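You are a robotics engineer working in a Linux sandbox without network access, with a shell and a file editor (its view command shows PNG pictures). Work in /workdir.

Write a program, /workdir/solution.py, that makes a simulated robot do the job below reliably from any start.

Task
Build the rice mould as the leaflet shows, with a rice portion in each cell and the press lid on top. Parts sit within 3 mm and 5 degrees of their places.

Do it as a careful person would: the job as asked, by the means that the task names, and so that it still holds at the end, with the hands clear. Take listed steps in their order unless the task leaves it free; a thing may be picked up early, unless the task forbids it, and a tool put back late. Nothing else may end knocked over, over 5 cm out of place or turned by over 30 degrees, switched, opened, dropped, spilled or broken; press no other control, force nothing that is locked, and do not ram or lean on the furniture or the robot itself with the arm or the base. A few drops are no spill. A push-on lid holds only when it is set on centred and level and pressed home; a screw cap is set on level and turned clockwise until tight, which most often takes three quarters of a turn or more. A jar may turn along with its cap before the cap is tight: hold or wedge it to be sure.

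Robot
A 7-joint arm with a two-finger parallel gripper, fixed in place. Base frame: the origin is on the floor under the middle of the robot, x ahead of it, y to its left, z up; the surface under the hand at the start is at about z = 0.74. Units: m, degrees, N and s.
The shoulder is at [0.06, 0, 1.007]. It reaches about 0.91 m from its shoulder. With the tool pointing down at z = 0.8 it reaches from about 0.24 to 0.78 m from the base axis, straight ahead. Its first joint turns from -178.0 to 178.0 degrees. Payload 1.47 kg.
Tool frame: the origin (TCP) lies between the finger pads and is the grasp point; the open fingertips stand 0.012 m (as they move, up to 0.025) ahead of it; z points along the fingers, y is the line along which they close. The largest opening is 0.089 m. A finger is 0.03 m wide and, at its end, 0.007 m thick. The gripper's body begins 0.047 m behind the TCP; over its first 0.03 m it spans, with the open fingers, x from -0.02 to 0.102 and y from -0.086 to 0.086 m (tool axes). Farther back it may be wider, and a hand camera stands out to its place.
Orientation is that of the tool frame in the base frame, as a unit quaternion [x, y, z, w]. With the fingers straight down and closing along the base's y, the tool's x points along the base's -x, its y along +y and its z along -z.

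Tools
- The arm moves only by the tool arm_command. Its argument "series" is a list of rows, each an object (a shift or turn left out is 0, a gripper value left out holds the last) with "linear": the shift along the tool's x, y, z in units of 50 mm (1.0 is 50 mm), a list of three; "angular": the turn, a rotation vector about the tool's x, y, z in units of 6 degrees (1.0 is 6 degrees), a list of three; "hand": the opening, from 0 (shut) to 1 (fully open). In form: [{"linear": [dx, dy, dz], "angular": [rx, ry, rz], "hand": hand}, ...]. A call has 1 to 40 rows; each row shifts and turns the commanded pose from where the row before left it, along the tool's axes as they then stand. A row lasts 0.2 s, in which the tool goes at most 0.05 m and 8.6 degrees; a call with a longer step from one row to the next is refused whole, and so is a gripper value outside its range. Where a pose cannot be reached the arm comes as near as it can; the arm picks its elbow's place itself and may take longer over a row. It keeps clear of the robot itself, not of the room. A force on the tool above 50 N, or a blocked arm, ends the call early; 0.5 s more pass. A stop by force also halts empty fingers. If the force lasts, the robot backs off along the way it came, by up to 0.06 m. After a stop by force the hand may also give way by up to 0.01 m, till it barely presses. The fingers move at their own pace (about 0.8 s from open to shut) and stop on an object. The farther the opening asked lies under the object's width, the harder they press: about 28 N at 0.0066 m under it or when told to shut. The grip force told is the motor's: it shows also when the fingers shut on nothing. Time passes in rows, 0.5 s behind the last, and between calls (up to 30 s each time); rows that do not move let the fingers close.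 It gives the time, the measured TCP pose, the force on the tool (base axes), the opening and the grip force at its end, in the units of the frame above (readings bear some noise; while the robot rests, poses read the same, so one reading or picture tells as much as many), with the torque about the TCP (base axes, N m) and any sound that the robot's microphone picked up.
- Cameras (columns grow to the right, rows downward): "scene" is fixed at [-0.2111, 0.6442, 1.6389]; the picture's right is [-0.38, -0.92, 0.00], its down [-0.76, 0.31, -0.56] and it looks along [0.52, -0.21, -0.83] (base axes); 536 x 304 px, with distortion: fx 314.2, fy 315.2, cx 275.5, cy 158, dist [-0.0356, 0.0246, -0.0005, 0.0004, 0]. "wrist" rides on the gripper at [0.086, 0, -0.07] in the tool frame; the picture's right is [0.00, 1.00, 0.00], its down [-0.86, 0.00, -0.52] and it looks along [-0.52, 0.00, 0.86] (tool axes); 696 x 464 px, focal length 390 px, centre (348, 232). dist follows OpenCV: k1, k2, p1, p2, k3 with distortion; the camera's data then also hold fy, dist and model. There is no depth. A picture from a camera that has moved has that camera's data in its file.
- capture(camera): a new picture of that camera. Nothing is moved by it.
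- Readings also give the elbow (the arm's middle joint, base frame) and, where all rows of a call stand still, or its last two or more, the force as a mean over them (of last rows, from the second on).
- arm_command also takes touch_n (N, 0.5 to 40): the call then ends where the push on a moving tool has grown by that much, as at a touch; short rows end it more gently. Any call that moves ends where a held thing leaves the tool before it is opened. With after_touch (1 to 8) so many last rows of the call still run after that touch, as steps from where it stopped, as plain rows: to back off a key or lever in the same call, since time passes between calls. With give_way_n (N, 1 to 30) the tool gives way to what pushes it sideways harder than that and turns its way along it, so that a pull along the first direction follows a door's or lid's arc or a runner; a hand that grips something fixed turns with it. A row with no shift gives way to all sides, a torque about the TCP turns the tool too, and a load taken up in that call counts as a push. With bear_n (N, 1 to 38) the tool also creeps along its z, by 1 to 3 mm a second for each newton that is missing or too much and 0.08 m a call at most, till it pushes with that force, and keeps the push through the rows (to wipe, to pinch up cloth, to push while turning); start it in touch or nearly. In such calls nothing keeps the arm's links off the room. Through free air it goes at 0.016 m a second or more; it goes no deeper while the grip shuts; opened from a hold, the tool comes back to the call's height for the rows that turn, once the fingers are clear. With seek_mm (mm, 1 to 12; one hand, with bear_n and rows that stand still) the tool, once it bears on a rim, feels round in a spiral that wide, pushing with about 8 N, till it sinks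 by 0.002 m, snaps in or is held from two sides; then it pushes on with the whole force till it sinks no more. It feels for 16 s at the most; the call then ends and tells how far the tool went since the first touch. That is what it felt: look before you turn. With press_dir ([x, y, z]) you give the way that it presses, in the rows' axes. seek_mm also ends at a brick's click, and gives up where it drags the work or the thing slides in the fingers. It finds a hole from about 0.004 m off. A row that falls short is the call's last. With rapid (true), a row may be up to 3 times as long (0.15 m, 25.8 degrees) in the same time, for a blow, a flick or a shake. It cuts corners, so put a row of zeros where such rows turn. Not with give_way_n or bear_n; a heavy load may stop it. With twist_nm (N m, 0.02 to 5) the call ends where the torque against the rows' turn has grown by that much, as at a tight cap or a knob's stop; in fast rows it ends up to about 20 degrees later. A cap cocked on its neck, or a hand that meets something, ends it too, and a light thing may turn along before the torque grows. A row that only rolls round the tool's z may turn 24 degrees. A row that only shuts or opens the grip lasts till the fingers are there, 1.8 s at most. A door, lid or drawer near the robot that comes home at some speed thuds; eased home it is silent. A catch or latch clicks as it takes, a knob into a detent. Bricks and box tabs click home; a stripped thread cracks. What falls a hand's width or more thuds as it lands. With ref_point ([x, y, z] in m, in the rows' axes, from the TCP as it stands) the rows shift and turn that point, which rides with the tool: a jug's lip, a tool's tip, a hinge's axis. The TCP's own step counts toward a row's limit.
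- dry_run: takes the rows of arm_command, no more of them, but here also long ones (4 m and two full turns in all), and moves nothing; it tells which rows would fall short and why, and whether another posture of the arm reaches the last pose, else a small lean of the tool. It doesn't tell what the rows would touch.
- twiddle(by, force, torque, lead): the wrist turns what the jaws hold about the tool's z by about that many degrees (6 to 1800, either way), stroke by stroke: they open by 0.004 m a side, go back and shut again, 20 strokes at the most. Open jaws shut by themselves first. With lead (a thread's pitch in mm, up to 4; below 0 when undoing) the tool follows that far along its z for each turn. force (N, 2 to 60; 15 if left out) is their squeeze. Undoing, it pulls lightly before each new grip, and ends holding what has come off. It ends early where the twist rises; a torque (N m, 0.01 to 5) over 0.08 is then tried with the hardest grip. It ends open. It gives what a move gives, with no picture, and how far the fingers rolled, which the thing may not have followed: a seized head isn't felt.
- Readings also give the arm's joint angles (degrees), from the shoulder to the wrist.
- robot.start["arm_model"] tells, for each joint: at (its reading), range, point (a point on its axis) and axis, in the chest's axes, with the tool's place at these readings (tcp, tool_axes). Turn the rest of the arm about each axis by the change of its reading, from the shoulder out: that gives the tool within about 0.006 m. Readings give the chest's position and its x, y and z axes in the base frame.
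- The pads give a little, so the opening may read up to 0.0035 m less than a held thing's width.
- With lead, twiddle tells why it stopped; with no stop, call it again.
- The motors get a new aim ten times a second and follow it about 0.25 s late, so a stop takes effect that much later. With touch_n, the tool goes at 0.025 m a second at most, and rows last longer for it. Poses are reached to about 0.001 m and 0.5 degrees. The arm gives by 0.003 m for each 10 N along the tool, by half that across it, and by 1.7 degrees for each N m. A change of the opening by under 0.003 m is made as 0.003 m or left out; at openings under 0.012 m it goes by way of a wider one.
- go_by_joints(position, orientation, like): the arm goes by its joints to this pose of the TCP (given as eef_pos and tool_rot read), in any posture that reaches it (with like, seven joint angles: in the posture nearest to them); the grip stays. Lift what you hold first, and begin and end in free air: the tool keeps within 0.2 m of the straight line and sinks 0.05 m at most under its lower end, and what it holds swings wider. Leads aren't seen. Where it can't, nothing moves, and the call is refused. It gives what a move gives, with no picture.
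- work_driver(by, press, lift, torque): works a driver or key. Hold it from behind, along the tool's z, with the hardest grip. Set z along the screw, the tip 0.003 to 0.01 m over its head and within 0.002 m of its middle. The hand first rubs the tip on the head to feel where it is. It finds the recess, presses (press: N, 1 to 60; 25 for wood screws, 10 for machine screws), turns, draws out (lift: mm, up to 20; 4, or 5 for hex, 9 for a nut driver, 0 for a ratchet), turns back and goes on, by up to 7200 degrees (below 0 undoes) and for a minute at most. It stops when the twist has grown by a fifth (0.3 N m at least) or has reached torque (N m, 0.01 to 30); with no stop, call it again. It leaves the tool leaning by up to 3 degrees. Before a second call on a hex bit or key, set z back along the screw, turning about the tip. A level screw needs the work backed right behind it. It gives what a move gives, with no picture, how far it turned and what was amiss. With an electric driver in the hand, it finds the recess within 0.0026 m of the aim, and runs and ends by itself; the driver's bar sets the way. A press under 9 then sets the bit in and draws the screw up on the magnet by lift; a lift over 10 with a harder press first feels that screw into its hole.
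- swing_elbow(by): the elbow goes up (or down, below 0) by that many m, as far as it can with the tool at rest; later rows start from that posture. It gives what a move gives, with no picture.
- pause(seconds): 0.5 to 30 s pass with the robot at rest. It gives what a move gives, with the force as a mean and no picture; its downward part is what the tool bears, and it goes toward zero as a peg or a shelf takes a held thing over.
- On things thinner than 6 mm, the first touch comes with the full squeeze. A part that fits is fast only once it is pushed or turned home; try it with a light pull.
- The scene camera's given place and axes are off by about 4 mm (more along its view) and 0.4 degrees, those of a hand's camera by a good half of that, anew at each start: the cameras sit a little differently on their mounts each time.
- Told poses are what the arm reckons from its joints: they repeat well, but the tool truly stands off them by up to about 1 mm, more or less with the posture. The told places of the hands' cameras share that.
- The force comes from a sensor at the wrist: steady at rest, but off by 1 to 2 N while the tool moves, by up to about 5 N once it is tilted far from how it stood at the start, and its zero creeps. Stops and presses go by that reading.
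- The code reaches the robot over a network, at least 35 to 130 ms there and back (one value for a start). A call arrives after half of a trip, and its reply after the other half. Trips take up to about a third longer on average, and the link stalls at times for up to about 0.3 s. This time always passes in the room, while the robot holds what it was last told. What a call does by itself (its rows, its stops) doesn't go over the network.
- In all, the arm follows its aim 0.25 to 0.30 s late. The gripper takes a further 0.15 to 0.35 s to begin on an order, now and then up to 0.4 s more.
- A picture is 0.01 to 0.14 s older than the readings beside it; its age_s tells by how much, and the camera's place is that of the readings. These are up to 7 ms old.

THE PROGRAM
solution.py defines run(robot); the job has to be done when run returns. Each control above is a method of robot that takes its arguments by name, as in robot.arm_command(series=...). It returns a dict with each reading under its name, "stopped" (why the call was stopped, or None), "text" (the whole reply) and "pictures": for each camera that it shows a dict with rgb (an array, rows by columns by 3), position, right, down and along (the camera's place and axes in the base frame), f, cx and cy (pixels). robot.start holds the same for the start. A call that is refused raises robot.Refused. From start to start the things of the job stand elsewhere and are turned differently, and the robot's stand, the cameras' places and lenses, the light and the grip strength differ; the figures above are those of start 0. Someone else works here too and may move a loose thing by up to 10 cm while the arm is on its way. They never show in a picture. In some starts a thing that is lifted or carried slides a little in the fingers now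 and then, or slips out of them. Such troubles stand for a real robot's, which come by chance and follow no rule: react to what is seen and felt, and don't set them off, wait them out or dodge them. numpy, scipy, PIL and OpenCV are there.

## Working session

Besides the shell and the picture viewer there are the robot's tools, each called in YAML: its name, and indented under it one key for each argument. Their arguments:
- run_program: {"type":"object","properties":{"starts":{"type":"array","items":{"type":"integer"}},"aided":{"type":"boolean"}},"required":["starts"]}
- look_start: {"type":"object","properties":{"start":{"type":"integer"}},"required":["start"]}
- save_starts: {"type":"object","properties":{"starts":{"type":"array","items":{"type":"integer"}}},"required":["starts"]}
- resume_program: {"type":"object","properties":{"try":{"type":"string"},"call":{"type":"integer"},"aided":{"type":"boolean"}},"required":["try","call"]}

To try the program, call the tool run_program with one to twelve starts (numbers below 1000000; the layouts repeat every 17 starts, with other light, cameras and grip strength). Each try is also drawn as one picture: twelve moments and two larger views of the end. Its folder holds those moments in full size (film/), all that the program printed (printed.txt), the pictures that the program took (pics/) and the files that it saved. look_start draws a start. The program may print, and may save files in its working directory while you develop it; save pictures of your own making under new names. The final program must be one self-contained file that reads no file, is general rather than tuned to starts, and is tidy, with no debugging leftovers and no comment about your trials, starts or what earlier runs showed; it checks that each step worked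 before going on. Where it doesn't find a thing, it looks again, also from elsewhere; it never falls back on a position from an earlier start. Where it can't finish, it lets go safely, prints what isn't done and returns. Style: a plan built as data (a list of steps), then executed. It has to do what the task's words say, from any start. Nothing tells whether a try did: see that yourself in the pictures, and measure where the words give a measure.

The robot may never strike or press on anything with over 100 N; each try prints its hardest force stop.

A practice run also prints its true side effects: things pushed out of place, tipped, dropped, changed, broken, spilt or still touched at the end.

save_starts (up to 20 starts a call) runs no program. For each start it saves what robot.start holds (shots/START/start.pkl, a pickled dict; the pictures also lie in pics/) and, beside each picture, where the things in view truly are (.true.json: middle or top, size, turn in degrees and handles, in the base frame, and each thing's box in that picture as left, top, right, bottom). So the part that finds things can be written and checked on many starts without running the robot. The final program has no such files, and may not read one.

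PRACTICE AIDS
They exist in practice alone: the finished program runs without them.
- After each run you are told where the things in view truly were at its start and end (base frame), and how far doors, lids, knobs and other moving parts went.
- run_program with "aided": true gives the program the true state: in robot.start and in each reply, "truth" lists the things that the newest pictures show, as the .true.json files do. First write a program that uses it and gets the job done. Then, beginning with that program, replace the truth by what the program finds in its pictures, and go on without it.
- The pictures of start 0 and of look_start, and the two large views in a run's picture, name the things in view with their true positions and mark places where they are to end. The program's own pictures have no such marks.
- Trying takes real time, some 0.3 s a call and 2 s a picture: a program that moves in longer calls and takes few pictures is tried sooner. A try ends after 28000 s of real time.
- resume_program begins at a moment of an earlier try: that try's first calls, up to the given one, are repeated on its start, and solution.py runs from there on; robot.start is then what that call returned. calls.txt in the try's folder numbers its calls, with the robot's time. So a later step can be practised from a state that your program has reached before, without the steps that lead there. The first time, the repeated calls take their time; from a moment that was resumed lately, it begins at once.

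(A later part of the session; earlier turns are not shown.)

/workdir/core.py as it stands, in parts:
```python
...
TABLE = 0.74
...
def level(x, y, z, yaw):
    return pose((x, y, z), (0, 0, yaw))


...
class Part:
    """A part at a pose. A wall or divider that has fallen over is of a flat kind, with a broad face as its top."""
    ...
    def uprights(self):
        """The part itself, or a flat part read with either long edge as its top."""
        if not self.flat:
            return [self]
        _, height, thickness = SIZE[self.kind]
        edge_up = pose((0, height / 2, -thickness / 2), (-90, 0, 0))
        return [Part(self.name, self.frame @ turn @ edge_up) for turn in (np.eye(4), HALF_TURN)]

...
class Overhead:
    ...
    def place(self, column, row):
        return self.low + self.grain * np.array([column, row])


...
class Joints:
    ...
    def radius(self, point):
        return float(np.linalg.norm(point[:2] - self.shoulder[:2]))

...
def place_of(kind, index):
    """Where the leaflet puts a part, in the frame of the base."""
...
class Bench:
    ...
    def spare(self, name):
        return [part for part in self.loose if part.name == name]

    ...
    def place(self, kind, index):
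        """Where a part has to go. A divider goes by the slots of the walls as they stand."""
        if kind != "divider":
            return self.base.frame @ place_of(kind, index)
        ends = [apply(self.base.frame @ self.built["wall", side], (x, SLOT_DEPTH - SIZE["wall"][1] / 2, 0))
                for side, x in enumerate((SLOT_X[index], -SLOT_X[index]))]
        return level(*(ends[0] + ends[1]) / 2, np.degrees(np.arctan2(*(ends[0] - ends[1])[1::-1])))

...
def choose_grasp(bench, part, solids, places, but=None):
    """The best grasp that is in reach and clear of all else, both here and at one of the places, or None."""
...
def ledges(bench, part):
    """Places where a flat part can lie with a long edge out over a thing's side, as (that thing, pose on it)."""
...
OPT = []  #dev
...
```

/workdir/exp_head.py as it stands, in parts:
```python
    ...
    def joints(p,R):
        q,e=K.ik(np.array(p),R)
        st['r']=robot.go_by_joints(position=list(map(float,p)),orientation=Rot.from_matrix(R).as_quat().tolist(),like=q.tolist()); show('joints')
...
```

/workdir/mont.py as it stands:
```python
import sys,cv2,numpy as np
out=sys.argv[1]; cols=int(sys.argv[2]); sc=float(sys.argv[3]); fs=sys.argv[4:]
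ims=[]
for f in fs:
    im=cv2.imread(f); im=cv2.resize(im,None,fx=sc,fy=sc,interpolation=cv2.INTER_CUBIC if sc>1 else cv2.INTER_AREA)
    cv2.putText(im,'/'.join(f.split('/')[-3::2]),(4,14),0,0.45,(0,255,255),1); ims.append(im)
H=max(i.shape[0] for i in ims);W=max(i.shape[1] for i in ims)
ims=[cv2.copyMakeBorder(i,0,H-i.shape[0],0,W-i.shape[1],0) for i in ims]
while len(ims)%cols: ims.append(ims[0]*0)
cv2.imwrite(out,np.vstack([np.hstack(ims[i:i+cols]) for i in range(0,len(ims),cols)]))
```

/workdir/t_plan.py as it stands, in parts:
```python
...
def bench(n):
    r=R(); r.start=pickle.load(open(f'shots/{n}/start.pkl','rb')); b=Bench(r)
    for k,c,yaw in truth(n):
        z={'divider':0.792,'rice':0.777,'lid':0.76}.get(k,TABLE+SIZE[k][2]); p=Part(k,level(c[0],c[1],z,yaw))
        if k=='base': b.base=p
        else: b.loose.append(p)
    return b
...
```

```bash
cd /workdir && wc -l src/*.py && cat src/10_head.py src/2*.py
```

```text
   112 src/10_head.py
   155 src/20_shapes.py
   312 src/30_view.py
   247 src/40_find.py
   212 src/50_arm.py
   311 src/60_bench.py
   322 src/70_take.py
   296 src/80_steps.py
  1967 total
"""Build the rice mould: two walls, six dividers, five rice portions and the press lid.

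Every part is found and measured with the wrist camera by fitting its known edges to the picture.
The plan is a list of steps; each step looks, acts and checks its result, and is tried again if it failed.
"""
import collections
import copy
import itertools

import cv2
import numpy as np
from scipy.ndimage import gaussian_filter1d, maximum_filter1d
from scipy.optimize import least_squares
from scipy.spatial.transform import Rotation

# Lengths are in metres and angles in degrees. A part's frame lies in the middle of its top face,
# with x along its length and z up; a wall's slots open towards its -y.
TABLE = 0.74
BASE_TOP = TABLE + 0.026
MOULD_TOP = BASE_TOP + 0.040
GROOVE_Y, GROOVE_LENGTH, GROOVE_WIDTH, GROOVE_DEPTH = 0.035, 0.2622, 0.0138, 0.010
SLOT_X = 0.046 * (np.arange(6) - 2.5)
SLOT_WIDTH, SLOT_DEPTH = 0.0054, 0.005
CELL_X = 0.046 * (np.arange(5) - 2.0)
RACK_X = 0.036 * (np.arange(6) - 2.5)
SIZE = {
    "base": (0.296, 0.112, 0.026),
    "wall": (0.260, 0.012, 0.050),
    "divider": (0.066, 0.004, 0.040),
    "rack": (0.220, 0.080, 0.022),
    "rice": (0.051, 0.033, 0.033),
    "lid": (0.260, 0.082, 0.014),
    "flat wall": (0.260, 0.050, 0.012),
    "flat divider": (0.066, 0.040, 0.004),
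}
COUNT = {"base": 1, "wall": 2, "divider": 6, "rack": 1, "rice": 5, "lid": 1}
SKIRT = (0.304, 0.120, 0.006)
HANDLE = (0.100, 0.022, 0.028)
LID_PADS = 0.006
# A portion's lumpy outline lies askew to its length by this much.
RICE_SKEW = 2.7
FULL_OPENING = 0.0888
X, Y, Z = np.eye(3)


class Trouble(Exception):
    """Something did not go as it should; the step is begun again with a fresh look."""


# ---------------------------------------------------------------- poses (4 x 4 matrices)

def pose(shift=(0, 0, 0), turn=(0, 0, 0)):
    out = np.eye(4)
    out[:3, :3] = Rotation.from_rotvec(turn, degrees=True).as_matrix()
    out[:3, 3] = shift
    return out


def level(x, y, z, yaw):
    return pose((x, y, z), (0, 0, yaw))


def inverse(frame):
    return np.linalg.inv(frame)


def apply(frame, points):
    return np.asarray(points) @ frame[:3, :3].T + frame[:3, 3]


def turn_of(frame):
    return Rotation.from_matrix(frame[:3, :3]).as_rotvec(degrees=True)


def yaw_of(frame):
    return np.degrees(np.arctan2(frame[1, 0], frame[0, 0]))


def lean_of(frame):
    """How far the frame's z stands off the plumb line, pointing up or down."""
    return np.degrees(np.arccos(min(abs(frame[2, 2]), 1.0)))


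def wrap(angle, period=360.0):
    return (angle + period / 2) % period - period / 2


def raised(frame, height):
    return pose((0, 0, height)) @ frame


def gap(a, b):
    """Level distance between the origins of two frames."""
    return float(np.linalg.norm(a[:2, 3] - b[:2, 3]))


HALF_TURN = pose(turn=(0, 0, 180))
DOWN = pose(turn=(180, 0, 0))
MOUNT = pose((0.0856, 0, -0.0703), (0, -31.14, 0)) @ pose(turn=(0, 0, 90))


# Rings of places from which the table is searched: camera radius, height, lean of the hand, turns from straight ahead.
SURVEY = [(0.52, 1.30, 29, (0, 30, -30)), (0.70, 1.15, 35, (18, -18, 0, 42, -42)), (0.42, 1.15, 28, (22, -22, 60, -60))]
# Close looks at one thing from three sides: turn of the hand, distance of the camera, lean of the hand.
ROUND_THE_BASE = ((110, 0.205, 5), (-110, 0.205, 5), (0, 0.29, 15))
ROUND_A_STRAY = ((110, 0.23, 0), (-110, 0.23, 0), (0, 0.27, 25))
ROUND_A_LONG_STRAY = ((110, 0.29, 5), (-110, 0.29, 5), (0, 0.32, 20))
CLOCK = [None]  #dev
def note(*a):  #dev
    print("%6.1f" % (CLOCK[0].reading["t"] if CLOCK[0] else 0), *a)  #dev
def show(f):  #dev
    return "[%.2f %.2f %.2f | %.2f %.2f %.2f]" % (*(f[:3, 3] * 1000), *turn_of(f))  #dev

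# ---------------------------------------------------------------- shapes of the parts

# What an edge parts: wood or green from the table, a lit top from a hollow, a white or a brown top from anything.
WOOD, GREEN, LIT, WHITE, BROWN = range(5)
EDGE_POINT = np.dtype([("at", float, 3), ("along", float, 3), ("face", float, 3), ("side", float, 3),
                       ("look", int), ("outline", bool), ("round", float), ("weight", float)])


def edge(start, end, face, side, look, outline=False, rounding=0.0, step=0.004, weight=1.0):
    """Points on the edge between two faces. An outline edge counts only where it bounds the silhouette."""
    start, end = np.array(start, float), np.array(end, float)
    length = np.linalg.norm(end - start)
    count = max(2, int(length / step))
    margin = min(0.002 / length, 0.35)
    points = np.zeros(count, EDGE_POINT)
    points["at"] = start + np.linspace(margin, 1 - margin, count)[:, None] * (end - start)
    points["along"], points["face"], points["side"] = (end - start) / length, face, side
    points["look"], points["outline"], points["round"], points["weight"] = look, outline, rounding, weight
    return points


def rim(corners, look, **options):
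    """The edges of a top face, which lies to the left of the way from corner to corner."""
    corners = np.array([(x, y, 0.0) for x, y in corners])
    out = []
    for start, end in zip(corners, np.roll(corners, -1, axis=0)):
        side = np.cross(end - start, Z)
        short = np.linalg.norm(side) < 0.02
        out.append(edge(start, end, Z, side / np.linalg.norm(side), look, weight=2.0 if short else 1.0, **options))
    return out


def rectangle(length, width, x=0.0, y=0.0):
    return [(x + a * length / 2, y + b * width / 2) for a, b in ((-1, -1), (1, -1), (1, 1), (-1, 1))]


def box_outline(size, look, rounding, step):
    half, middle = np.array(size) / 2 - rounding, -Z * size[2] / 2
    out = []
    for along, first, second in ((X, Y, Z), (Y, Z, X), (Z, X, Y)):
        for face in (first, -first):
            for side in (second, -second):
                at = middle + half * (face + side)
                out.append(edge(at - half * along, at + half * along, face, side, look, True, rounding, step))
    return out


def wall_corners():
    length, width, _ = np.array(SIZE["wall"]) / 2
    corners = [(-length, -width)]
    for x in SLOT_X:
        left, right, bottom = x - SLOT_WIDTH / 2, x + SLOT_WIDTH / 2, SLOT_DEPTH - width
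        corners += [(left, -width), (left, bottom), (right, bottom), (right, -width)]
    return corners + [(length, -width), (length, width), (-length, width)]


def make_edges():
    grooves = [rim(rectangle(GROOVE_LENGTH, GROOVE_WIDTH, y=y)[::-1], LIT) for y in (-GROOVE_Y, GROOVE_Y)]
    edges = {
        "base": rim(rectangle(*SIZE["base"][:2]), WOOD, outline=True) + grooves[0] + grooves[1],
        "wall": rim(wall_corners(), WHITE),
        "divider": box_outline(SIZE["divider"], GREEN, 0.0007, 0.002),
        "rack": box_outline(SIZE["rack"], WOOD, 0.0005, 0.004),
        "lid": box_outline(SIZE["lid"], BROWN, 0.001, 0.004),
        "flat wall": rim(rectangle(*SIZE["flat wall"][:2]), WHITE),
        "flat divider": box_outline(SIZE["flat divider"], GREEN, 0.0007, 0.002),
    }
    return {kind: np.concatenate(parts) for kind, parts in edges.items()}


EDGES = make_edges()
OUTLINES = {kind: np.concatenate(rim(rectangle(*SIZE[kind][:2]), WOOD))
            for kind in ("wall", "flat wall", "rack", "lid")}
OUTLINES["base"] = EDGES["base"]


class Part:
    """A part at a pose. A wall or divider that has fallen over is of a flat kind, with a broad face as its top."""

    def __init__(self, kind, frame):
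        self.kind, self.frame = kind, frame
        self.name = kind.split()[-1]
        self.flat = self.name != kind

    def uprights(self):
        """The part itself, or a flat part read with either long edge as its top."""
        if not self.flat:
            return [self]
        _, height, thickness = SIZE[self.kind]
        edge_up = pose((0, height / 2, -thickness / 2), (-90, 0, 0))
        return [Part(self.name, self.frame @ turn @ edge_up) for turn in (np.eye(4), HALF_TURN)]

    def covers(self, point, margin=0.0):
        return bool(np.all(np.abs(apply(inverse(self.frame), point)[:2]) < np.array(SIZE[self.kind][:2]) / 2 + margin))

    def boxes(self):
        """The solids of the part as (frame of the middle, half size)."""
        size = np.array(SIZE[self.kind])
        out = [(self.frame @ pose(-Z * size[2] / 2), size / 2)]
        if self.kind == "base":
            out.append((self.frame @ pose(-Z * (size[2] - SKIRT[2] / 2)), np.array(SKIRT) / 2))
        if self.kind == "lid":
            out.append((self.frame @ pose(Z * HANDLE[2] / 2), np.array(HANDLE) / 2))
            out.append((self.frame @ pose(-Z * (size[2] + LID_PADS / 2)), np.array([0.11, 0.027, LID_PADS / 2])))
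        return out


def box_corners(frame, half):
    return apply(frame, np.array([(a, b, c) for a in (-1, 1) for b in (-1, 1) for c in (-1, 1)]) * half)


def fingertip(opening):
    """How far the fingertips stand ahead of the TCP: the fingers swing back as they open."""
    return float(np.interp(opening, [0, 0.013, 0.033, 0.053, 0.07, 0.089],
                           [0.0242, 0.0251, 0.0247, 0.022, 0.0183, 0.0122]))


def finger_boxes(tool, opening):
    """Tips, pads and links of the two fingers."""
    tip = fingertip(opening)
    out = []
    for sign in (-1, 1):
        for width, thickness, low, high in ((0.030, 0.007, 0, 0.018), (0.032, 0.014, 0.018, 0.045),
                                            (0.036, 0.027, 0.043, 0.065)):
            middle = (0, sign * (opening + thickness) / 2, tip - (low + high) / 2)
            out.append((tool @ pose(middle), np.array([width, thickness, high - low]) / 2))
    return out


def hand_boxes(tool, opening):
    """The fingers, their links and the camera."""
    return finger_boxes(tool, opening) + [(tool @ pose((0, 0, -0.087)), np.array([0.022, 0.05 + 0.4 * opening, 0.04])),
                                          (tool @ pose((0.06, 0, -0.077)), np.array([0.044, 0.045, 0.03]))]


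def clearance(first, second):
    """The gap between two boxes along the axis that parts them best; below zero where they overlap."""
    (frame_a, half_a), (frame_b, half_b) = first, second
    a, b = frame_a[:3, :3].T, frame_b[:3, :3].T
    axes = np.vstack([a, b, np.cross(a[:, None], b[None]).reshape(9, 3)])
    lengths = np.linalg.norm(axes, axis=1)
    axes = axes[lengths > 0.05] / lengths[lengths > 0.05, None]
    apart = np.abs(axes @ (frame_a - frame_b)[:3, 3])
    return float((apart - np.abs(axes @ a.T) @ half_a - np.abs(axes @ b.T) @ half_b).max())


def clear_of(boxes, obstacles, margin):
    """Whether all boxes keep that far from all obstacles."""
    return all(np.linalg.norm((a[0] - b[0])[:3, 3]) > np.linalg.norm(a[1]) + np.linalg.norm(b[1]) + margin
               or clearance(a, b) > margin for a in boxes for b in obstacles)


def lowest(boxes):
    return min(box_corners(*box)[:, 2].min() for box in boxes)
```

```bash
cd /workdir && cat src/60*.py
```

```text
# ---------------------------------------------------------------- the work table

def place_of(kind, index):
    """Where the leaflet puts a part, in the frame of the base."""
    height = MOULD_TOP - BASE_TOP
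    if kind == "wall":
        return level(0, 0, 0, 180 * index) @ level(0, GROOVE_Y, height, 0)
    if kind == "divider":
        return level(SLOT_X[index], 0, height, 90)
    if kind == "rice":
        return level(CELL_X[index], 0, SIZE["rice"][2], 90)
    return level(0, 0, height + SIZE["lid"][2], 0)


class Bench:
    """What is known to lie where, and the moves and looks that the steps are made of."""

    def __init__(self, robot):
        self.arm = Arm(robot)
        self.joints = self.arm.joints
        scene = robot.start["pictures"]["scene"]
        eye, along = np.array(scene["position"]), np.array(scene["along"])
        self.ahead = self.joints.bearing(eye + along * (TABLE - eye[2]) / along[2])
        self.base = None
        self.loose = []
        self.built = {}
        self.held = None
        self.grasp = None
        self.taken_at = None
        self.reached_for = []
        self.tries_in_hand = 0
        self.upset = False

    def standing(self, but=None):
        """All parts known to be on the table or in the mould."""
        parts = [part for part in self.loose if part is not but]
        if self.base:
            parts += [self.base] + [Part(kind, self.base.frame @ frame) for (kind, _), frame in self.built.items()]
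        return parts

    def obstacles(self, but=None):
        return [box for part in self.standing(but) for box in part.boxes()]

    def carried(self, tool):
        return [Part(self.held.kind, tool @ self.held.frame)] if self.held else []

    def spare(self, name):
        return [part for part in self.loose if part.name == name]

    def missing(self, name):
        """How many parts of that name are not built in yet."""
        return COUNT[name] - sum(kind == name for kind, _ in self.built)

    def place(self, kind, index):
        """Where a part has to go. A divider goes by the slots of the walls as they stand."""
        if kind != "divider":
            return self.base.frame @ place_of(kind, index)
        ends = [apply(self.base.frame @ self.built["wall", side], (x, SLOT_DEPTH - SIZE["wall"][1] / 2, 0))
                for side, x in enumerate((SLOT_X[index], -SLOT_X[index]))]
        return level(*(ends[0] + ends[1]) / 2, np.degrees(np.arctan2(*(ends[0] - ends[1])[1::-1])))

    def walls_lean(self):
        """Whether the tops of the two walls stand farther apart or closer than the grooves allow."""
        if self.missing("wall"):
            return False
        return abs(self.built["wall", 0][1, 3] - self.built["wall", 1][1, 3] - 2 * GROOVE_Y) > 0.0035

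    # Moving

    def above(self, tool):
        """The pose raised until the hand and its load pass over everything."""
        boxes = hand_boxes(tool, 0.03) + [box for part in self.carried(tool) for box in part.boxes()]
        top = max([MOULD_TOP] + [box_corners(*box)[:, 2].max() for box in self.obstacles()])
        return raised(tool, max(0.0, top + 0.03 - lowest(boxes)))

    def drawn_in(self, tool):
        """The pose drawn back from the leaflet, which stands behind the parts."""
        point = tool[:3, 3]
        if point[2] > 1.08:
            return tool
        inside = self.joints.at(self.joints.bearing(point), min(self.joints.radius(point), 0.6), point[2])
        return pose(inside - point) @ tool

    def fly(self, target, opening=None):
        """Go to the pose over the top of everything."""
        here = self.arm.goal
        if gap(here, target) < 0.11 and np.linalg.norm(turn_of(inverse(here) @ target)) < 25:
            self.go(self.above(here), self.above(target), opening=opening)
            return self.come_down(target)
        start, end = self.drawn_in(self.above(here)), self.drawn_in(self.above(target))
        self.go(self.above(here), start, opening=opening)
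        # The hand and its load may dip on the way; both ends are then raised by as much.
        dip = max((self.above(tool) - tool)[2, 3] for tool in self.joints.way(self.arm.reading["joint angles"], end))
        if dip > 0.02:
            note("  dip", round(dip, 3))  #dev
            start, end = (tool if self.joints.posture(raised(tool, dip)) is None else raised(tool, dip)
                          for tool in (start, end))
            self.go(start)
        stopped = self.arm.swing(end)
        if stopped:
            raise Trouble("a move was stopped: " + stopped)
        self.go(self.above(target))
        self.come_down(target)

    def come_down(self, target):
        """Go down among the parts, stopping at anything that is not known to be there."""
        start = self.arm.goal
        stopped = self.arm.move(target, step=0.005, touch_n=8)
        if stopped:
            self.go(start)
            raise Trouble("a move was stopped: " + stopped)

    def go(self, *targets, **options):
        """Move through free air."""
        stopped = self.arm.move(*targets, step=0.03 if self.held else 0.04, **options)
        if stopped:
            raise Trouble("a move was stopped: " + stopped)

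    # Looking

    def camera_at(self, bearing, radius, height, lean):
        """The tool pose with the camera at that place round the robot and the hand leaning outwards."""
        eye = pose(self.joints.at(bearing, radius, height), (0, 0, bearing))
        return eye @ DOWN @ pose(turn=(0, lean, 0)) @ pose(-MOUNT[:3, 3])

    def camera_over(self, point, height=1.12):
        """A tool pose from which the surroundings of a point on the table are in view."""
        distance = self.joints.radius(point)
        radius = np.clip(distance - 0.03, 0.36, 0.62)
        lean = 24 + np.degrees(np.arctan2(distance - radius, height - TABLE))
        return self.camera_at(self.joints.bearing(point), radius, height, lean)

    def look_round(self, point, stands):
        """Pictures of a point, one for each turn of the hand, distance of the camera and lean."""
        views = []
        for turn, distance, lean in stands:
            hand = level(0, 0, 0, turn) @ DOWN @ pose(turn=(0, lean, 0)) @ pose(turn=turn_of(MOUNT))
            tools = [pose(point, (0, 0, self.joints.bearing(point))) @ pose(turn=(0, -outward, 0)) @ hand
                     @ pose((0, 0.03, -distance)) @ inverse(MOUNT) for outward in (0, 12, 24, 36)]
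            for tool in [tool for tool in tools if self.joints.posture(tool) is not None][:1]:
                self.fly(tool, opening=FULL_OPENING)
                views.append(self.arm.look())
        return views

    def sweep(self, near=None):
        """Pictures of the table from more and more places, the first one from over the point near."""
        tools = [self.camera_at(self.ahead + turn, *ring) for *ring, turns in SURVEY for turn in turns]
        for tool in ([] if near is None else [self.camera_over(near)]) + tools:
            self.fly(tool, opening=None if self.held else FULL_OPENING)
            view = self.arm.look()
            yield view.without(self.carried(view.tool))

    def findings(self, view, name):
        if name == "base" and self.built:
            walls = search(view, "wall", MOULD_TOP - SIZE["wall"][2])
            found = [(quality, Part(name, wall.frame @ inverse(place_of("wall", index))))
                     for quality, wall in walls for index in (0, 1) if ("wall", index) in self.built]
            return [(quality, base) for quality, base in found
                    if abs(wrap(yaw_of(base.frame) - yaw_of(self.base.frame))) < 90
                    and colour_share(view, base)[0] > 0.15]
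        found = search_rice(view) if name == "rice" else search(view, name)
        boards = [part for part in self.standing() if part.kind in ("base", "rack") and part.kind != name]
        found = [(quality, part) for quality, part in found
                 if not any(board.covers(part.frame[:3, 3], -0.01) for board in boards)]
        if self.upset and name in ("wall", "lid") and len(found) < self.missing(name):
            found += [(quality, part) for quality, part in self.fallen(view, name)
                      if not any(part.covers(other.frame[:3, 3], 0.012) for _, other in found)]
        return found

    def fallen(self, view, name):
        """Walls or lids in the picture that lie otherwise than at the start."""
        halfway = (TABLE + BASE_TOP) / 2
        if name == "lid":
            return search_askew(view, name, MOULD_TOP + LID_PADS / 2) or search_askew(view, name, halfway + LID_PADS)
        found = [(0.9 * quality, part) for quality, part in search(view, "flat wall") if quality > 0.85]
        found += search_askew(view, "flat wall", halfway) + search_askew(view, "wall", BASE_TOP - GROOVE_DEPTH / 2)
        walls = [Part(kind, self.base.frame @ frame) for (kind, _), frame in self.built.items() if kind == "wall"]
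        return [(quality, part) for quality, part in distinct(found)
                if not any(part.covers(wall.frame[:3, 3], 0.004) for wall in walls)]

    def survey(self, wanted, near=None):
        """Look over the table until these numbers of parts are found."""
        found = {name: [] for name in wanted}
        unsure = list(wanted)
        for view in self.sweep(near):
            for name in unsure:
                found[name] = distinct(found[name] + self.findings(view, name))
            unsure = [name for name in wanted if sum(quality > 0.75 for quality, _ in found[name]) < wanted[name]]
            if not unsure:
                break
        note("survey", {k: [(round(float(q), 2), p.kind) if p.flat else round(float(q), 2) for q, p in v] for k, v in found.items()})  #dev
        return [part for name in wanted for _, part in found[name][:self.missing(name)]]

    def restock(self, wanted, near=None):
        """Forget where the parts of these names were, and find them anew."""
        self.loose = [part for part in self.loose if part.name not in wanted]
        self.loose += self.survey(wanted, near)

    def find_dividers(self, near):
        """See which dividers stand in the rack, and whether one has fallen near that point or anywhere else."""
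        views = self.look_round(np.array([*near[:2], TABLE + 0.02]), ROUND_A_STRAY)
        racks = [rack for rack in self.spare("rack") if gap(rack.frame, pose(near)) < 0.25]
        if not self.spare("rack") or any(fit(views, rack, dividers_in(rack), reach=0.012) < 0.68 for rack in racks):
            self.restock({"rack": 1}, near)
            racks = self.spare("rack")
            for rack in racks:
                views = self.look_round(rack.frame[:3, 3], ROUND_A_STRAY)
                fit(views, rack, dividers_in(rack), reach=0.012)
        before = [part.frame for part in self.spare("divider") if not part.flat]
        self.loose = [part for part in self.loose if part.name != "divider" or not (part.flat or racks)]
        for rack in racks:
            slots = dividers_in(rack)
            for one in slots:
                others = [rack] + [other for other in slots if other is not one]
                if stands_in(views, one, others, expected=any(gap(one.frame, frame) < 0.018 for frame in before)):
                    self.loose.append(one)
        note("  in rack", len(self.spare("divider")), "of", self.missing("divider"))  #dev
        if len(self.spare("divider")) >= self.missing("divider") or self.add_stray(views, near, 0.05):
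            return
        known = [part for part in self.standing() if part.name == "divider"]
        tried = []
        for view in itertools.chain(views[-1:], self.sweep(near)):
            for point in stray_green(view, known):
                if self.joints.radius(point) < 0.8 and all(np.linalg.norm(point - other) > 0.05 for other in tried):
                    tried.append(point)
                    if self.add_stray(self.look_round(point, ROUND_A_STRAY), point, 0.06):
                        return
        self.restock({"rack": 1}, near)

    def add_stray(self, views, near, within):
        """Measure a fallen divider that lies near the point in these pictures. False if there is none."""
        known = [part for part in self.standing() if part.name == "divider"]
        points = [point for view in views for point in stray_green(view, known)
                  if np.linalg.norm((point - near)[:2]) < within]
        stray = points and locate_stray(views, known, self.standing(), np.mean(points, axis=0))
        if not stray:
            return False
        self.lay_level(views, stray, self.standing())
        self.loose.append(stray)
        return True

    def lay_level(self, views, stray, others):
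        """Take a fallen part as lying level on the table or on another part, if the pictures allow that."""
        middle = stray.frame[:3, 3]
        for floor in [TABLE] + [part.frame[2, 3] for part in others if part.covers(middle)]:
            laid = Part(stray.kind, level(*middle[:2], floor + SIZE[stray.kind][2], yaw_of(stray.frame)))
            if (lean_of(stray.frame) < 12 and abs(middle[2] - laid.frame[2, 3]) < 0.006
                    and fit(views, laid, others, reach=0.002) > match(views, stray, others) - 0.1):
                stray.frame = laid.frame
        note("  stray at", show(stray.frame))  #dev

    def look_again(self, name, near):
        """Find anew the parts of that name that are not built in yet."""
        self.upset = True
        if name == "divider":
            return self.find_dividers(near)
        self.restock({name: min(self.missing(name), 3)}, near)
        for stray in [part for part in self.spare(name) if part.flat or lean_of(part.frame) > 0.01]:
            self.measure_stray(stray)

    def measure_stray(self, stray):
        """Measure a fallen wall or lid from several sides, since it may lie aslant on other things."""
        views = self.look_round(stray.frame[:3, 3], ROUND_A_LONG_STRAY)
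        if len(views) < 2:
            return
        guesses = [stray] + [part for view in views for _, part in self.fallen(view, stray.name)
                             if gap(part.frame, stray.frame) < 0.03]
        qualities = [fit(views, guess, (), 0.009, ASKEW[guess.kind], (0, 1, 2)) for guess in guesses]
        best = guesses[np.argmax(qualities)]
        note("  askew", np.round(qualities, 2), best.kind, show(best.frame))  #dev
        self.loose.remove(stray)
        if max(qualities) > 0.6:
            self.loose.append(best)
            if best.flat:
                self.lay_level(views, best, [self.base])

    def track(self, view, reach=0.004, needed=0.6):
        """Bring the poses of the base and of the walls in it up to date. False if they are not there."""
        walls = {index: Part(kind, self.base.frame @ frame)
                 for (kind, index), frame in self.built.items() if kind == "wall"}
        load, base = self.carried(view.tool), Part("base", self.base.frame)
        qualities = [fit([view], wall, load, reach) for wall in walls.values()]
        implied = [inverse(base.frame) @ wall.frame @ inverse(place_of("wall", index)) for index, wall in walls.items()]
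        if len(walls) == 2:
            base.frame = base.frame @ level(*sum(implied)[:2, 3] / 2, 0, (yaw_of(implied[0]) + yaw_of(implied[1])) / 2)
            qualities.append(float(np.all(np.abs(implied[0] - implied[1])[:2, 3] < (0.004, 0.012))))
        elif walls:
            if gap(implied[0], np.eye(4)) > 0.002:
                base.frame = base.frame @ implied[0]
            fit([view], base, load + list(walls.values()), 0.002, spread=(0, 0.002, 0, 0, 0, 0.3), search=(1,))
        else:
            qualities.append(fit([view], base, load, reach) - 0.1)
        note("  track", np.round(qualities, 2), show(inverse(self.base.frame) @ base.frame), *map(show, implied))  #dev
        if min(qualities) < needed:
            return False
        self.base = base
        for index, wall in walls.items():
            self.built["wall", index] = inverse(base.frame) @ wall.frame
        return True

    def follow_base(self, view):
        """Track the base in a close picture; if it has been moved, find it again."""
        if not (self.track(view) or self.track(view, reach=0.012, needed=0.75)):
            self.find_base_again()
            raise Trouble("the base is not where it was")

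    def find_base_again(self):
        for base in self.survey({"base": 1}, near=self.base.frame[:3, 3]):
            turned = abs(wrap(yaw_of(base.frame) - yaw_of(self.base.frame))) > 90
            self.base = Part("base", base.frame @ HALF_TURN if turned else base.frame)
```

```bash
cd /workdir && cat t_plan.py && ls runs/056_start2 && cat src/50_arm.py | sed -n 1,120p
```

```text
import pickle,time,sys
from core import *
import core
from t_find import truth
class R: pass
def bench(n):
    r=R(); r.start=pickle.load(open(f'shots/{n}/start.pkl','rb')); b=Bench(r)
    for k,c,yaw in truth(n):
        z={'divider':0.792,'rice':0.777,'lid':0.76}.get(k,TABLE+SIZE[k][2]); p=Part(k,level(c[0],c[1],z,yaw))
        if k=='base': b.base=p
        else: b.loose.append(p)
    return b
if __name__=='__main__':
  for n in range(17):
    b=bench(n); out=[]
    core.note=lambda *a: out.append(a[1:]) if (any(a[3:6]) or 0.033 != a[7]) and a[1]==sys.argv[1] else None
    t0=time.time()
    for kind in ('wall','divider','rice','lid'):
        for i,p in enumerate(sorted([p for p in b.loose if p.kind==kind],key=lambda p:b.joints.radius(p.frame[:3,3]))):
            if not choose_grasp(b,p,[p],[(i,b.base.frame@place_of(kind,i)@level(0,0,0,t)) for t in ((0,) if kind=='wall' else (0,180))]): out.append(('NOWAY',kind))
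            b.loose.remove(p); b.built[kind,i]=place_of(kind,i)
    print(n,'%.1fs'%(time.time()-t0),' '.join(' '.join(map(str,o))+';' for o in out))
calls.txt
film
film.png
pics
printed.txt
solution.py

# ---------------------------------------------------------------- the arm

class Joints:
    """The arm's own model, to choose postures with the elbow up and to tell what is in reach."""

    def __init__(self, start):
        model = start["arm_model"]
        chest = np.array(start["chest position"])
        self.zero, self.limits = np.radians(model["at"]), np.array(model["range"])
        self.axes = np.array(model["axis"]) / np.linalg.norm(model["axis"], axis=1, keepdims=True)
        self.points = np.array(model["point"]) + chest
        self.tool = pose(np.array(model["tcp"]) + chest)
        self.tool[:3, :3] = Rotation.from_matrix(np.array(model["tool_axes"]).T).as_matrix()
        self.shoulder = self.points[1]
        self.full_stretch = np.linalg.norm(np.diff(self.points[[1, 3, 5]], axis=0), axis=1).sum()
        wrist = apply(inverse(self.tool), self.points[5])
        self.flange, self.wrist_step = -wrist[2], np.hypot(*wrist[:2])

    def forward(self, angles):
        turns = Rotation.from_rotvec(self.axes * (angles - self.zero)[:, None]).as_matrix()
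        frame, axes, points = np.eye(4), [], []
        for turn, axis, point in zip(turns, self.axes, self.points):
            axes.append(frame[:3, :3] @ axis)
            points.append(apply(frame, point))
            joint = np.eye(4)
            joint[:3, :3], joint[:3, 3] = turn, point - turn @ point
            frame = frame @ joint
        return frame @ self.tool, np.array(axes), np.array(points)

    def bearing(self, point):
        return np.degrees(np.arctan2(point[1] - self.shoulder[1], point[0] - self.shoulder[0]))

    def radius(self, point):
        return float(np.linalg.norm(point[:2] - self.shoulder[:2]))

    def at(self, bearing, radius, height):
        return np.array([*(self.shoulder[:2] + radius * level(0, 0, 0, bearing)[:2, 0]), height])

    def wrist(self, tool):
        """About where the wrist joint is with the tool at that pose."""
        flange = apply(tool, (0, 0, -self.flange))
        toward = self.shoulder - flange
        toward -= tool[:3, 2] * (toward @ tool[:3, 2])
        return flange + self.wrist_step * toward / np.linalg.norm(toward)

    def wrist_boxes(self, tool):
        middles = [apply(tool, (0, 0, -0.14)), apply(tool, (0, 0, -0.2)), self.wrist(tool)]
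        return [(pose(middle), np.full(3, 0.05)) for middle in middles]

    def near_enough(self, target):
        """A quick test of whether the wrist can come near enough for this pose."""
        return np.linalg.norm(self.wrist(target) - self.shoulder) < self.full_stretch - 0.006

    def solve(self, target, swing):
        """Joint angles for the pose with the third joint at swing, or None if there are none with some margin."""
        bearing = self.bearing(target[:3, 3])
        angles = np.radians([bearing - swing, 10, swing, 90, 0, 75, wrap(bearing - yaw_of(target))])
        for _ in range(40):
            tool, axes, points = self.forward(angles)
            miss = np.r_[target[:3, 3] - tool[:3, 3], 0.3 * np.radians(turn_of(target @ inverse(tool)))]
            if np.linalg.norm(miss) < 1e-4:
                degrees = np.degrees(angles)
                degrees[6] = wrap(degrees[6])
                inside = np.all((degrees > self.limits[:, 0] + 8) & (degrees < self.limits[:, 1] - 8))
                bent = np.linalg.norm(points[5] - self.shoulder) < self.full_stretch - 0.006
                return degrees if inside and bent else None
            slopes = np.vstack([np.cross(axes, tool[:3, 3] - points).T, 0.3 * axes.T])
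            slopes[:, 2] = 0
            step = slopes.T @ np.linalg.solve(slopes @ slopes.T + 1e-4 * np.eye(6), miss)
            angles = angles + step * min(1.0, 0.4 / (np.abs(step).max() + 1e-9))
        return None

    def posture(self, target):
        for swing in (0, 30, -30, 60, -60) if self.near_enough(target) else ():
            angles = self.solve(target, swing)
            if angles is not None:
                return angles
        return None

    def way(self, angles, target):
        """The tool's poses as the joints go from these angles to the posture for that pose."""
        end = self.posture(target)
        if end is None:
            raise Trouble("a pose is out of reach")
        return [self.forward(np.radians(between))[0] for between in np.linspace(angles, end, 12)[1:-1]]

    def strain(self, *targets):
        """A cost for poses near the end of the last joint's range; infinite if one is too far or too near."""
        postures = [self.posture(target) for target in targets]
        folds = [172 if lean_of(target) < 15 else 155 for target in targets]
        if any(angles is None or angles[3] > fold for angles, fold in zip(postures, folds)):
            return np.inf
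        return sum(abs(angles[2]) + abs(angles[6]) / 20 + max(0.0, abs(angles[6]) - 130) for angles in postures)


class Arm:
    """Moves the tool and keeps track of the commanded pose, which each row builds on."""

    def __init__(self, robot):
        self.robot, self.joints = robot, Joints(robot.start)
        self.reading = robot.start
        self.aim = self.measured()
        self.correction = np.eye(4)
        self.offsets = [self.aim[:3, 3] - (camera_frame(robot.start["pictures"]["wrist"]) @ inverse(MOUNT))[:3, 3]]
        self.settled = True
        CLOCK[0] = self  #dev

    def measured(self):
        frame = pose(self.reading["eef_pos"])
        frame[:3, :3] = Rotation.from_quat(self.reading["tool_rot"]).as_matrix()
        return frame

    @property
    def offset(self):
        """The steady difference between the arm's own coordinates and those of its camera."""
        return pose(np.mean(self.offsets, axis=0))

    @property
    def tool(self):
```

```bash
cd /workdir && sh chk.sh 053 && cat chk.sh && cat runs/053_start200/printed.txt
```

```text
# usage: sh chk.sh NNN
A=""; B=""
for d in runs/$1_start*; do A="$A $(ls $d/pics/*_wrist.png | tail -2 | head -1)"; B="$B $(ls $d/pics/*_wrist.png | tail -1)"; done
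python mont.py m_a.png 4 0.55 $A; python mont.py m_b.png 4 0.45 $B
wall 2: the wall is not in the fingers
wall 2: no wall can be taken as it lies
wall 2: no wall can be taken as it lies
wall 2: no wall can be taken as it lies
wall 2: no wall can be taken as it lies
wall 2: no wall can be taken as it lies
wall 2: no wall can be taken as it lies
Not done: wall 2, divider 1, divider 6, divider 3, divider 4, divider 2, divider 5, rice portion 1, rice portion 2, rice portion 3, rice portion 4, rice portion 5, press lid
```

View /workdir/m_a.png

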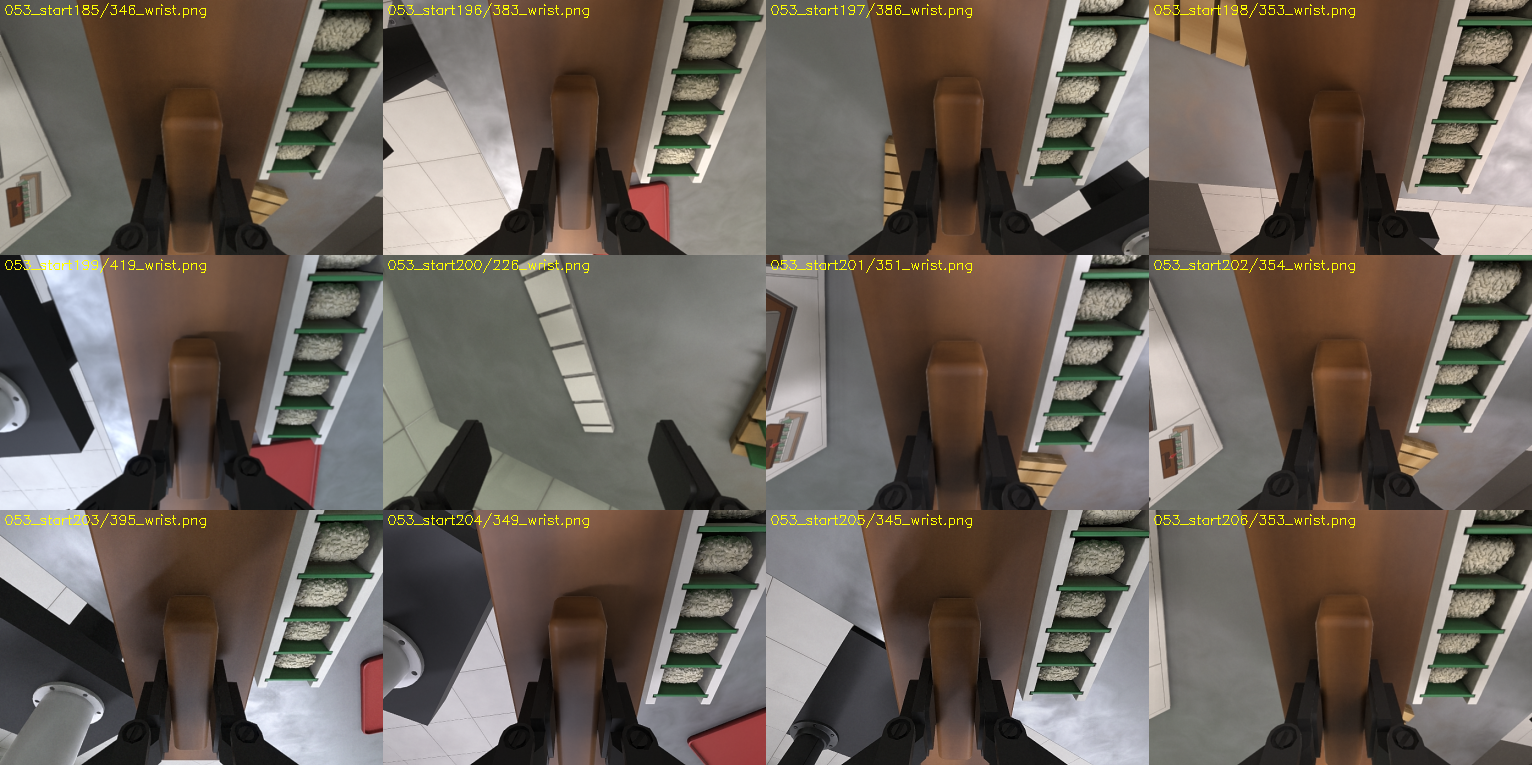

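```bash
cd /workdir && cat > t_ledge.py <<'E'
import sys,time
from core import *
import core
from t_plan import bench
core.note=lambda *a: None
for n in range(17):
    out=[]
    b=bench(n)
    walls=sorted(b.spare('wall'),key=lambda p:b.joints.radius(p.frame[:3,3]))
    g=choose_grasp(b,walls[0],[walls[0]],[(i,b.place('wall',i)) for i in (0,1)])
    for first in (0,1):
        b=bench(n)
        walls=sorted(b.spare('wall'),key=lambda p:b.joints.radius(p.frame[:3,3]))
        r=b.joints.radius(b.place('wall',first)[:3,3])
        g1=choose_grasp(b,walls[0],[walls[0]],[(first,b.place('wall',first))]); o1=list(core.OPT[1:5])
        b.loose.remove(walls[0]); b.built['wall',first]=place_of('wall',first)
        places=[(1-first,b.place('wall',1-first))]
        g2=choose_grasp(b,walls[1],[walls[1]],places); o2=list(core.OPT[1:5])
        b.loose.remove(walls[1])
        p=Part('flat wall',level(0.3,0.8,TABLE+0.012,0)); b.loose.append(p)
        ok=[]
        for ledge,on_it in ledges(b,p):
            laid=Part(p.kind,ledge.frame@on_it)
            if choose_grasp(b,laid,laid.uprights()[:1],places,but=p): ok.append((ledge.kind,core.OPT[2:4]))
        out.append('%s first %d r%.2f g1 %s g2 %s ledges %s'%('*' if g.place==first else ' ',first,r,o1 if g1 else None,o2 if g2 else None,ok))
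    print(n,'\n   '.join(out),flush=True)
E
OMP_NUM_THREADS=1 python t_ledge.py
```

```text
0   first 0 r0.46 g1 [0, 0, 0, 0.033] g2 [0, 12, 5, 0.033] ledges [('base', [18, 35]), ('lid', [0, 40]), ('lid', [-30, 55])]
   * first 1 r0.40 g1 [0, 0, 0, 0.033] g2 [0, 12, 5, 0.033] ledges [('lid', [0, 40]), ('lid', [-30, 55]), ('base', [6, 50])]
1   first 0 r0.34 g1 [0, 0, 0, 0.033] g2 [0, 0, 0, 0.033] ledges [('base', [6, 35]), ('lid', [0, 40]), ('lid', [-6, 50])]
   * first 1 r0.31 g1 [0, 0, 0, 0.033] g2 [0, 0, 0, 0.033] ledges [('lid', [0, 40]), ('base', [0, 35]), ('lid', [-6, 50])]
2 * first 0 r0.51 g1 [0, 0, 0, 0.033] g2 [0, 6, 15, 0.033] ledges [('base', [-18, 35]), ('lid', [-30, 50])]
     first 1 r0.44 g1 [0, 0, 0, 0.033] g2 [0, 6, 15, 0.033] ledges [('lid', [-30, 50]), ('base', [-18, 55])]
3 * first 0 r0.43 g1 [0, 0, 0, 0.033] g2 [0, 12, 0, 0.033] ledges [('base', [0, 35])]
     first 1 r0.45 g1 [0, 0, 0, 0.033] g2 [0, 12, 0, 0.033] ledges [('base', [-6, 40])]
4   first 0 r0.38 g1 [0, 0, 0, 0.033] g2 [0, 6, 0, 0.033] ledges [('base', [0, 45]), ('lid', [12, 40])]
   * first 1 r0.41 g1 [0, 0, 0, 0.033] g2 [0, 6, 0, 0.033] ledges [('base', [0, 35]), ('lid', [12, 40])]
5 * first 0 r0.44 g1 [0, 0, 0, 0.033] g2 [0, 0, 0, 0.033] ledges [('base', [30, 40]), ('lid', [12, 40])]
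     first 1 r0.37 g1 [0, 0, 0, 0.033] g2 [0, 0, 0, 0.033] ledges [('lid', [12, 40]), ('base', [0, 50])]
6 * first 0 r0.49 g1 [0, 0, -15, 0.033] g2 [0.07, 30, 10, 0.033] ledges [('base', [0, 35]), ('lid', [-24, 40])]
     first 1 r0.46 g1 [0, 0, -15, 0.033] g2 [0.07, 30, 10, 0.033] ledges [('base', [0, 35]), ('lid', [-24, 40])]
7 * first 0 r0.53 g1 [0, 0, 0, 0.033] g2 [0, 0, 0, 0.033] ledges [('base', [0, 40]), ('lid', [0, 35])]
     first 1 r0.54 g1 [0, 0, 0, 0.033] g2 [0, 0, 0, 0.033] ledges [('base', [0, 35]), ('lid', [0, 55])]
8 * first 0 r0.30 g1 [0, 0, 0, 0.033] g2 [0, 0, 0, 0.033] ledges [('lid', [0, 40]), ('lid', [0, 40]), ('base', [0, 35])]
     first 1 r0.37 g1 [0, 0, 0, 0.033] g2 [0, 0, 0, 0.033] ledges [('base', [30, 40]), ('lid', [0, 40]), ('lid', [0, 40])]
9 * first 0 r0.65 g1 [0, -30, -5, 0.033] g2 [0, 6, 40, 0.033] ledges [('base', [0, 35]), ('lid', [30, 45])]
     first 1 r0.58 g1 [0, -30, -5, 0.033] g2 [0, 6, 40, 0.033] ledges [('lid', [30, 45])]
10 * first 0 r0.50 g1 [0, 0, 0, 0.033] g2 [0, 6, 0, 0.033] ledges [('base', [0, 35]), ('lid', [30, 40]), ('lid', [-30, 40])]
     first 1 r0.45 g1 [0, 0, 0, 0.033] g2 [0, 6, 0, 0.033] ledges [('base', [-12, 35]), ('lid', [30, 40]), ('lid', [-30, 40])]
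11   first 0 r0.43 g1 [0, 0, 0, 0.033] g2 [0, 0, 0, 0.033] ledges [('base', [0, 35]), ('lid', [0, 40]), ('lid', [-12, 55])]
   * first 1 r0.42 g1 [0, 0, 0, 0.033] g2 [0, 0, 0, 0.033] ledges [('base', [0, 35]), ('lid', [0, 40]), ('lid', [-30, 50])]
12   first 0 r0.49 g1 [0, 0, 0, 0.033] g2 [0, 0, 0, 0.033] ledges [('base', [24, 40]), ('lid', [-6, 35]), ('lid', [12, 40])]
   * first 1 r0.42 g1 [0, 0, 0, 0.033] g2 [0, 0, 0, 0.033] ledges [('lid', [-6, 35]), ('lid', [12, 40]), ('base', [6, 55])]
13   first 0 r0.56 g1 [0, 0, 0, 0.033] g2 [0, 0, 20, 0.033] ledges [('base', [0, 40])]
   * first 1 r0.49 g1 [0, 0, 0, 0.033] g2 [0, 0, 20, 0.033] ledges []
14 * first 0 r0.58 g1 [0, 0, 0, 0.033] g2 [0, 0, 0, 0.033] ledges [('base', [0, 35])]
     first 1 r0.51 g1 [0, 0, 0, 0.033] g2 [0, 0, 0, 0.033] ledges []
15 * first 0 r0.57 g1 [0, 0, 0, 0.033] g2 [0, 6, 20, 0.033] ledges [('base', [-6, 35]), ('lid', [-30, 40])]
     first 1 r0.50 g1 [0, 0, 0, 0.033] g2 [0, 6, 20, 0.033] ledges [('lid', [-30, 40])]
16 * first 0 r0.41 g1 [0, 0, 0, 0.033] g2 [0, 0, 0, 0.033] ledges [('lid', [0, 35]), ('base', [18, 35]), ('lid', [30, 55])]
     first 1 r0.47 g1 [0, 0, 0, 0.033] g2 [0, 0, 0, 0.033] ledges [('base', [6, 35]), ('lid', [0, 35]), ('lid', [30, 55])]
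```

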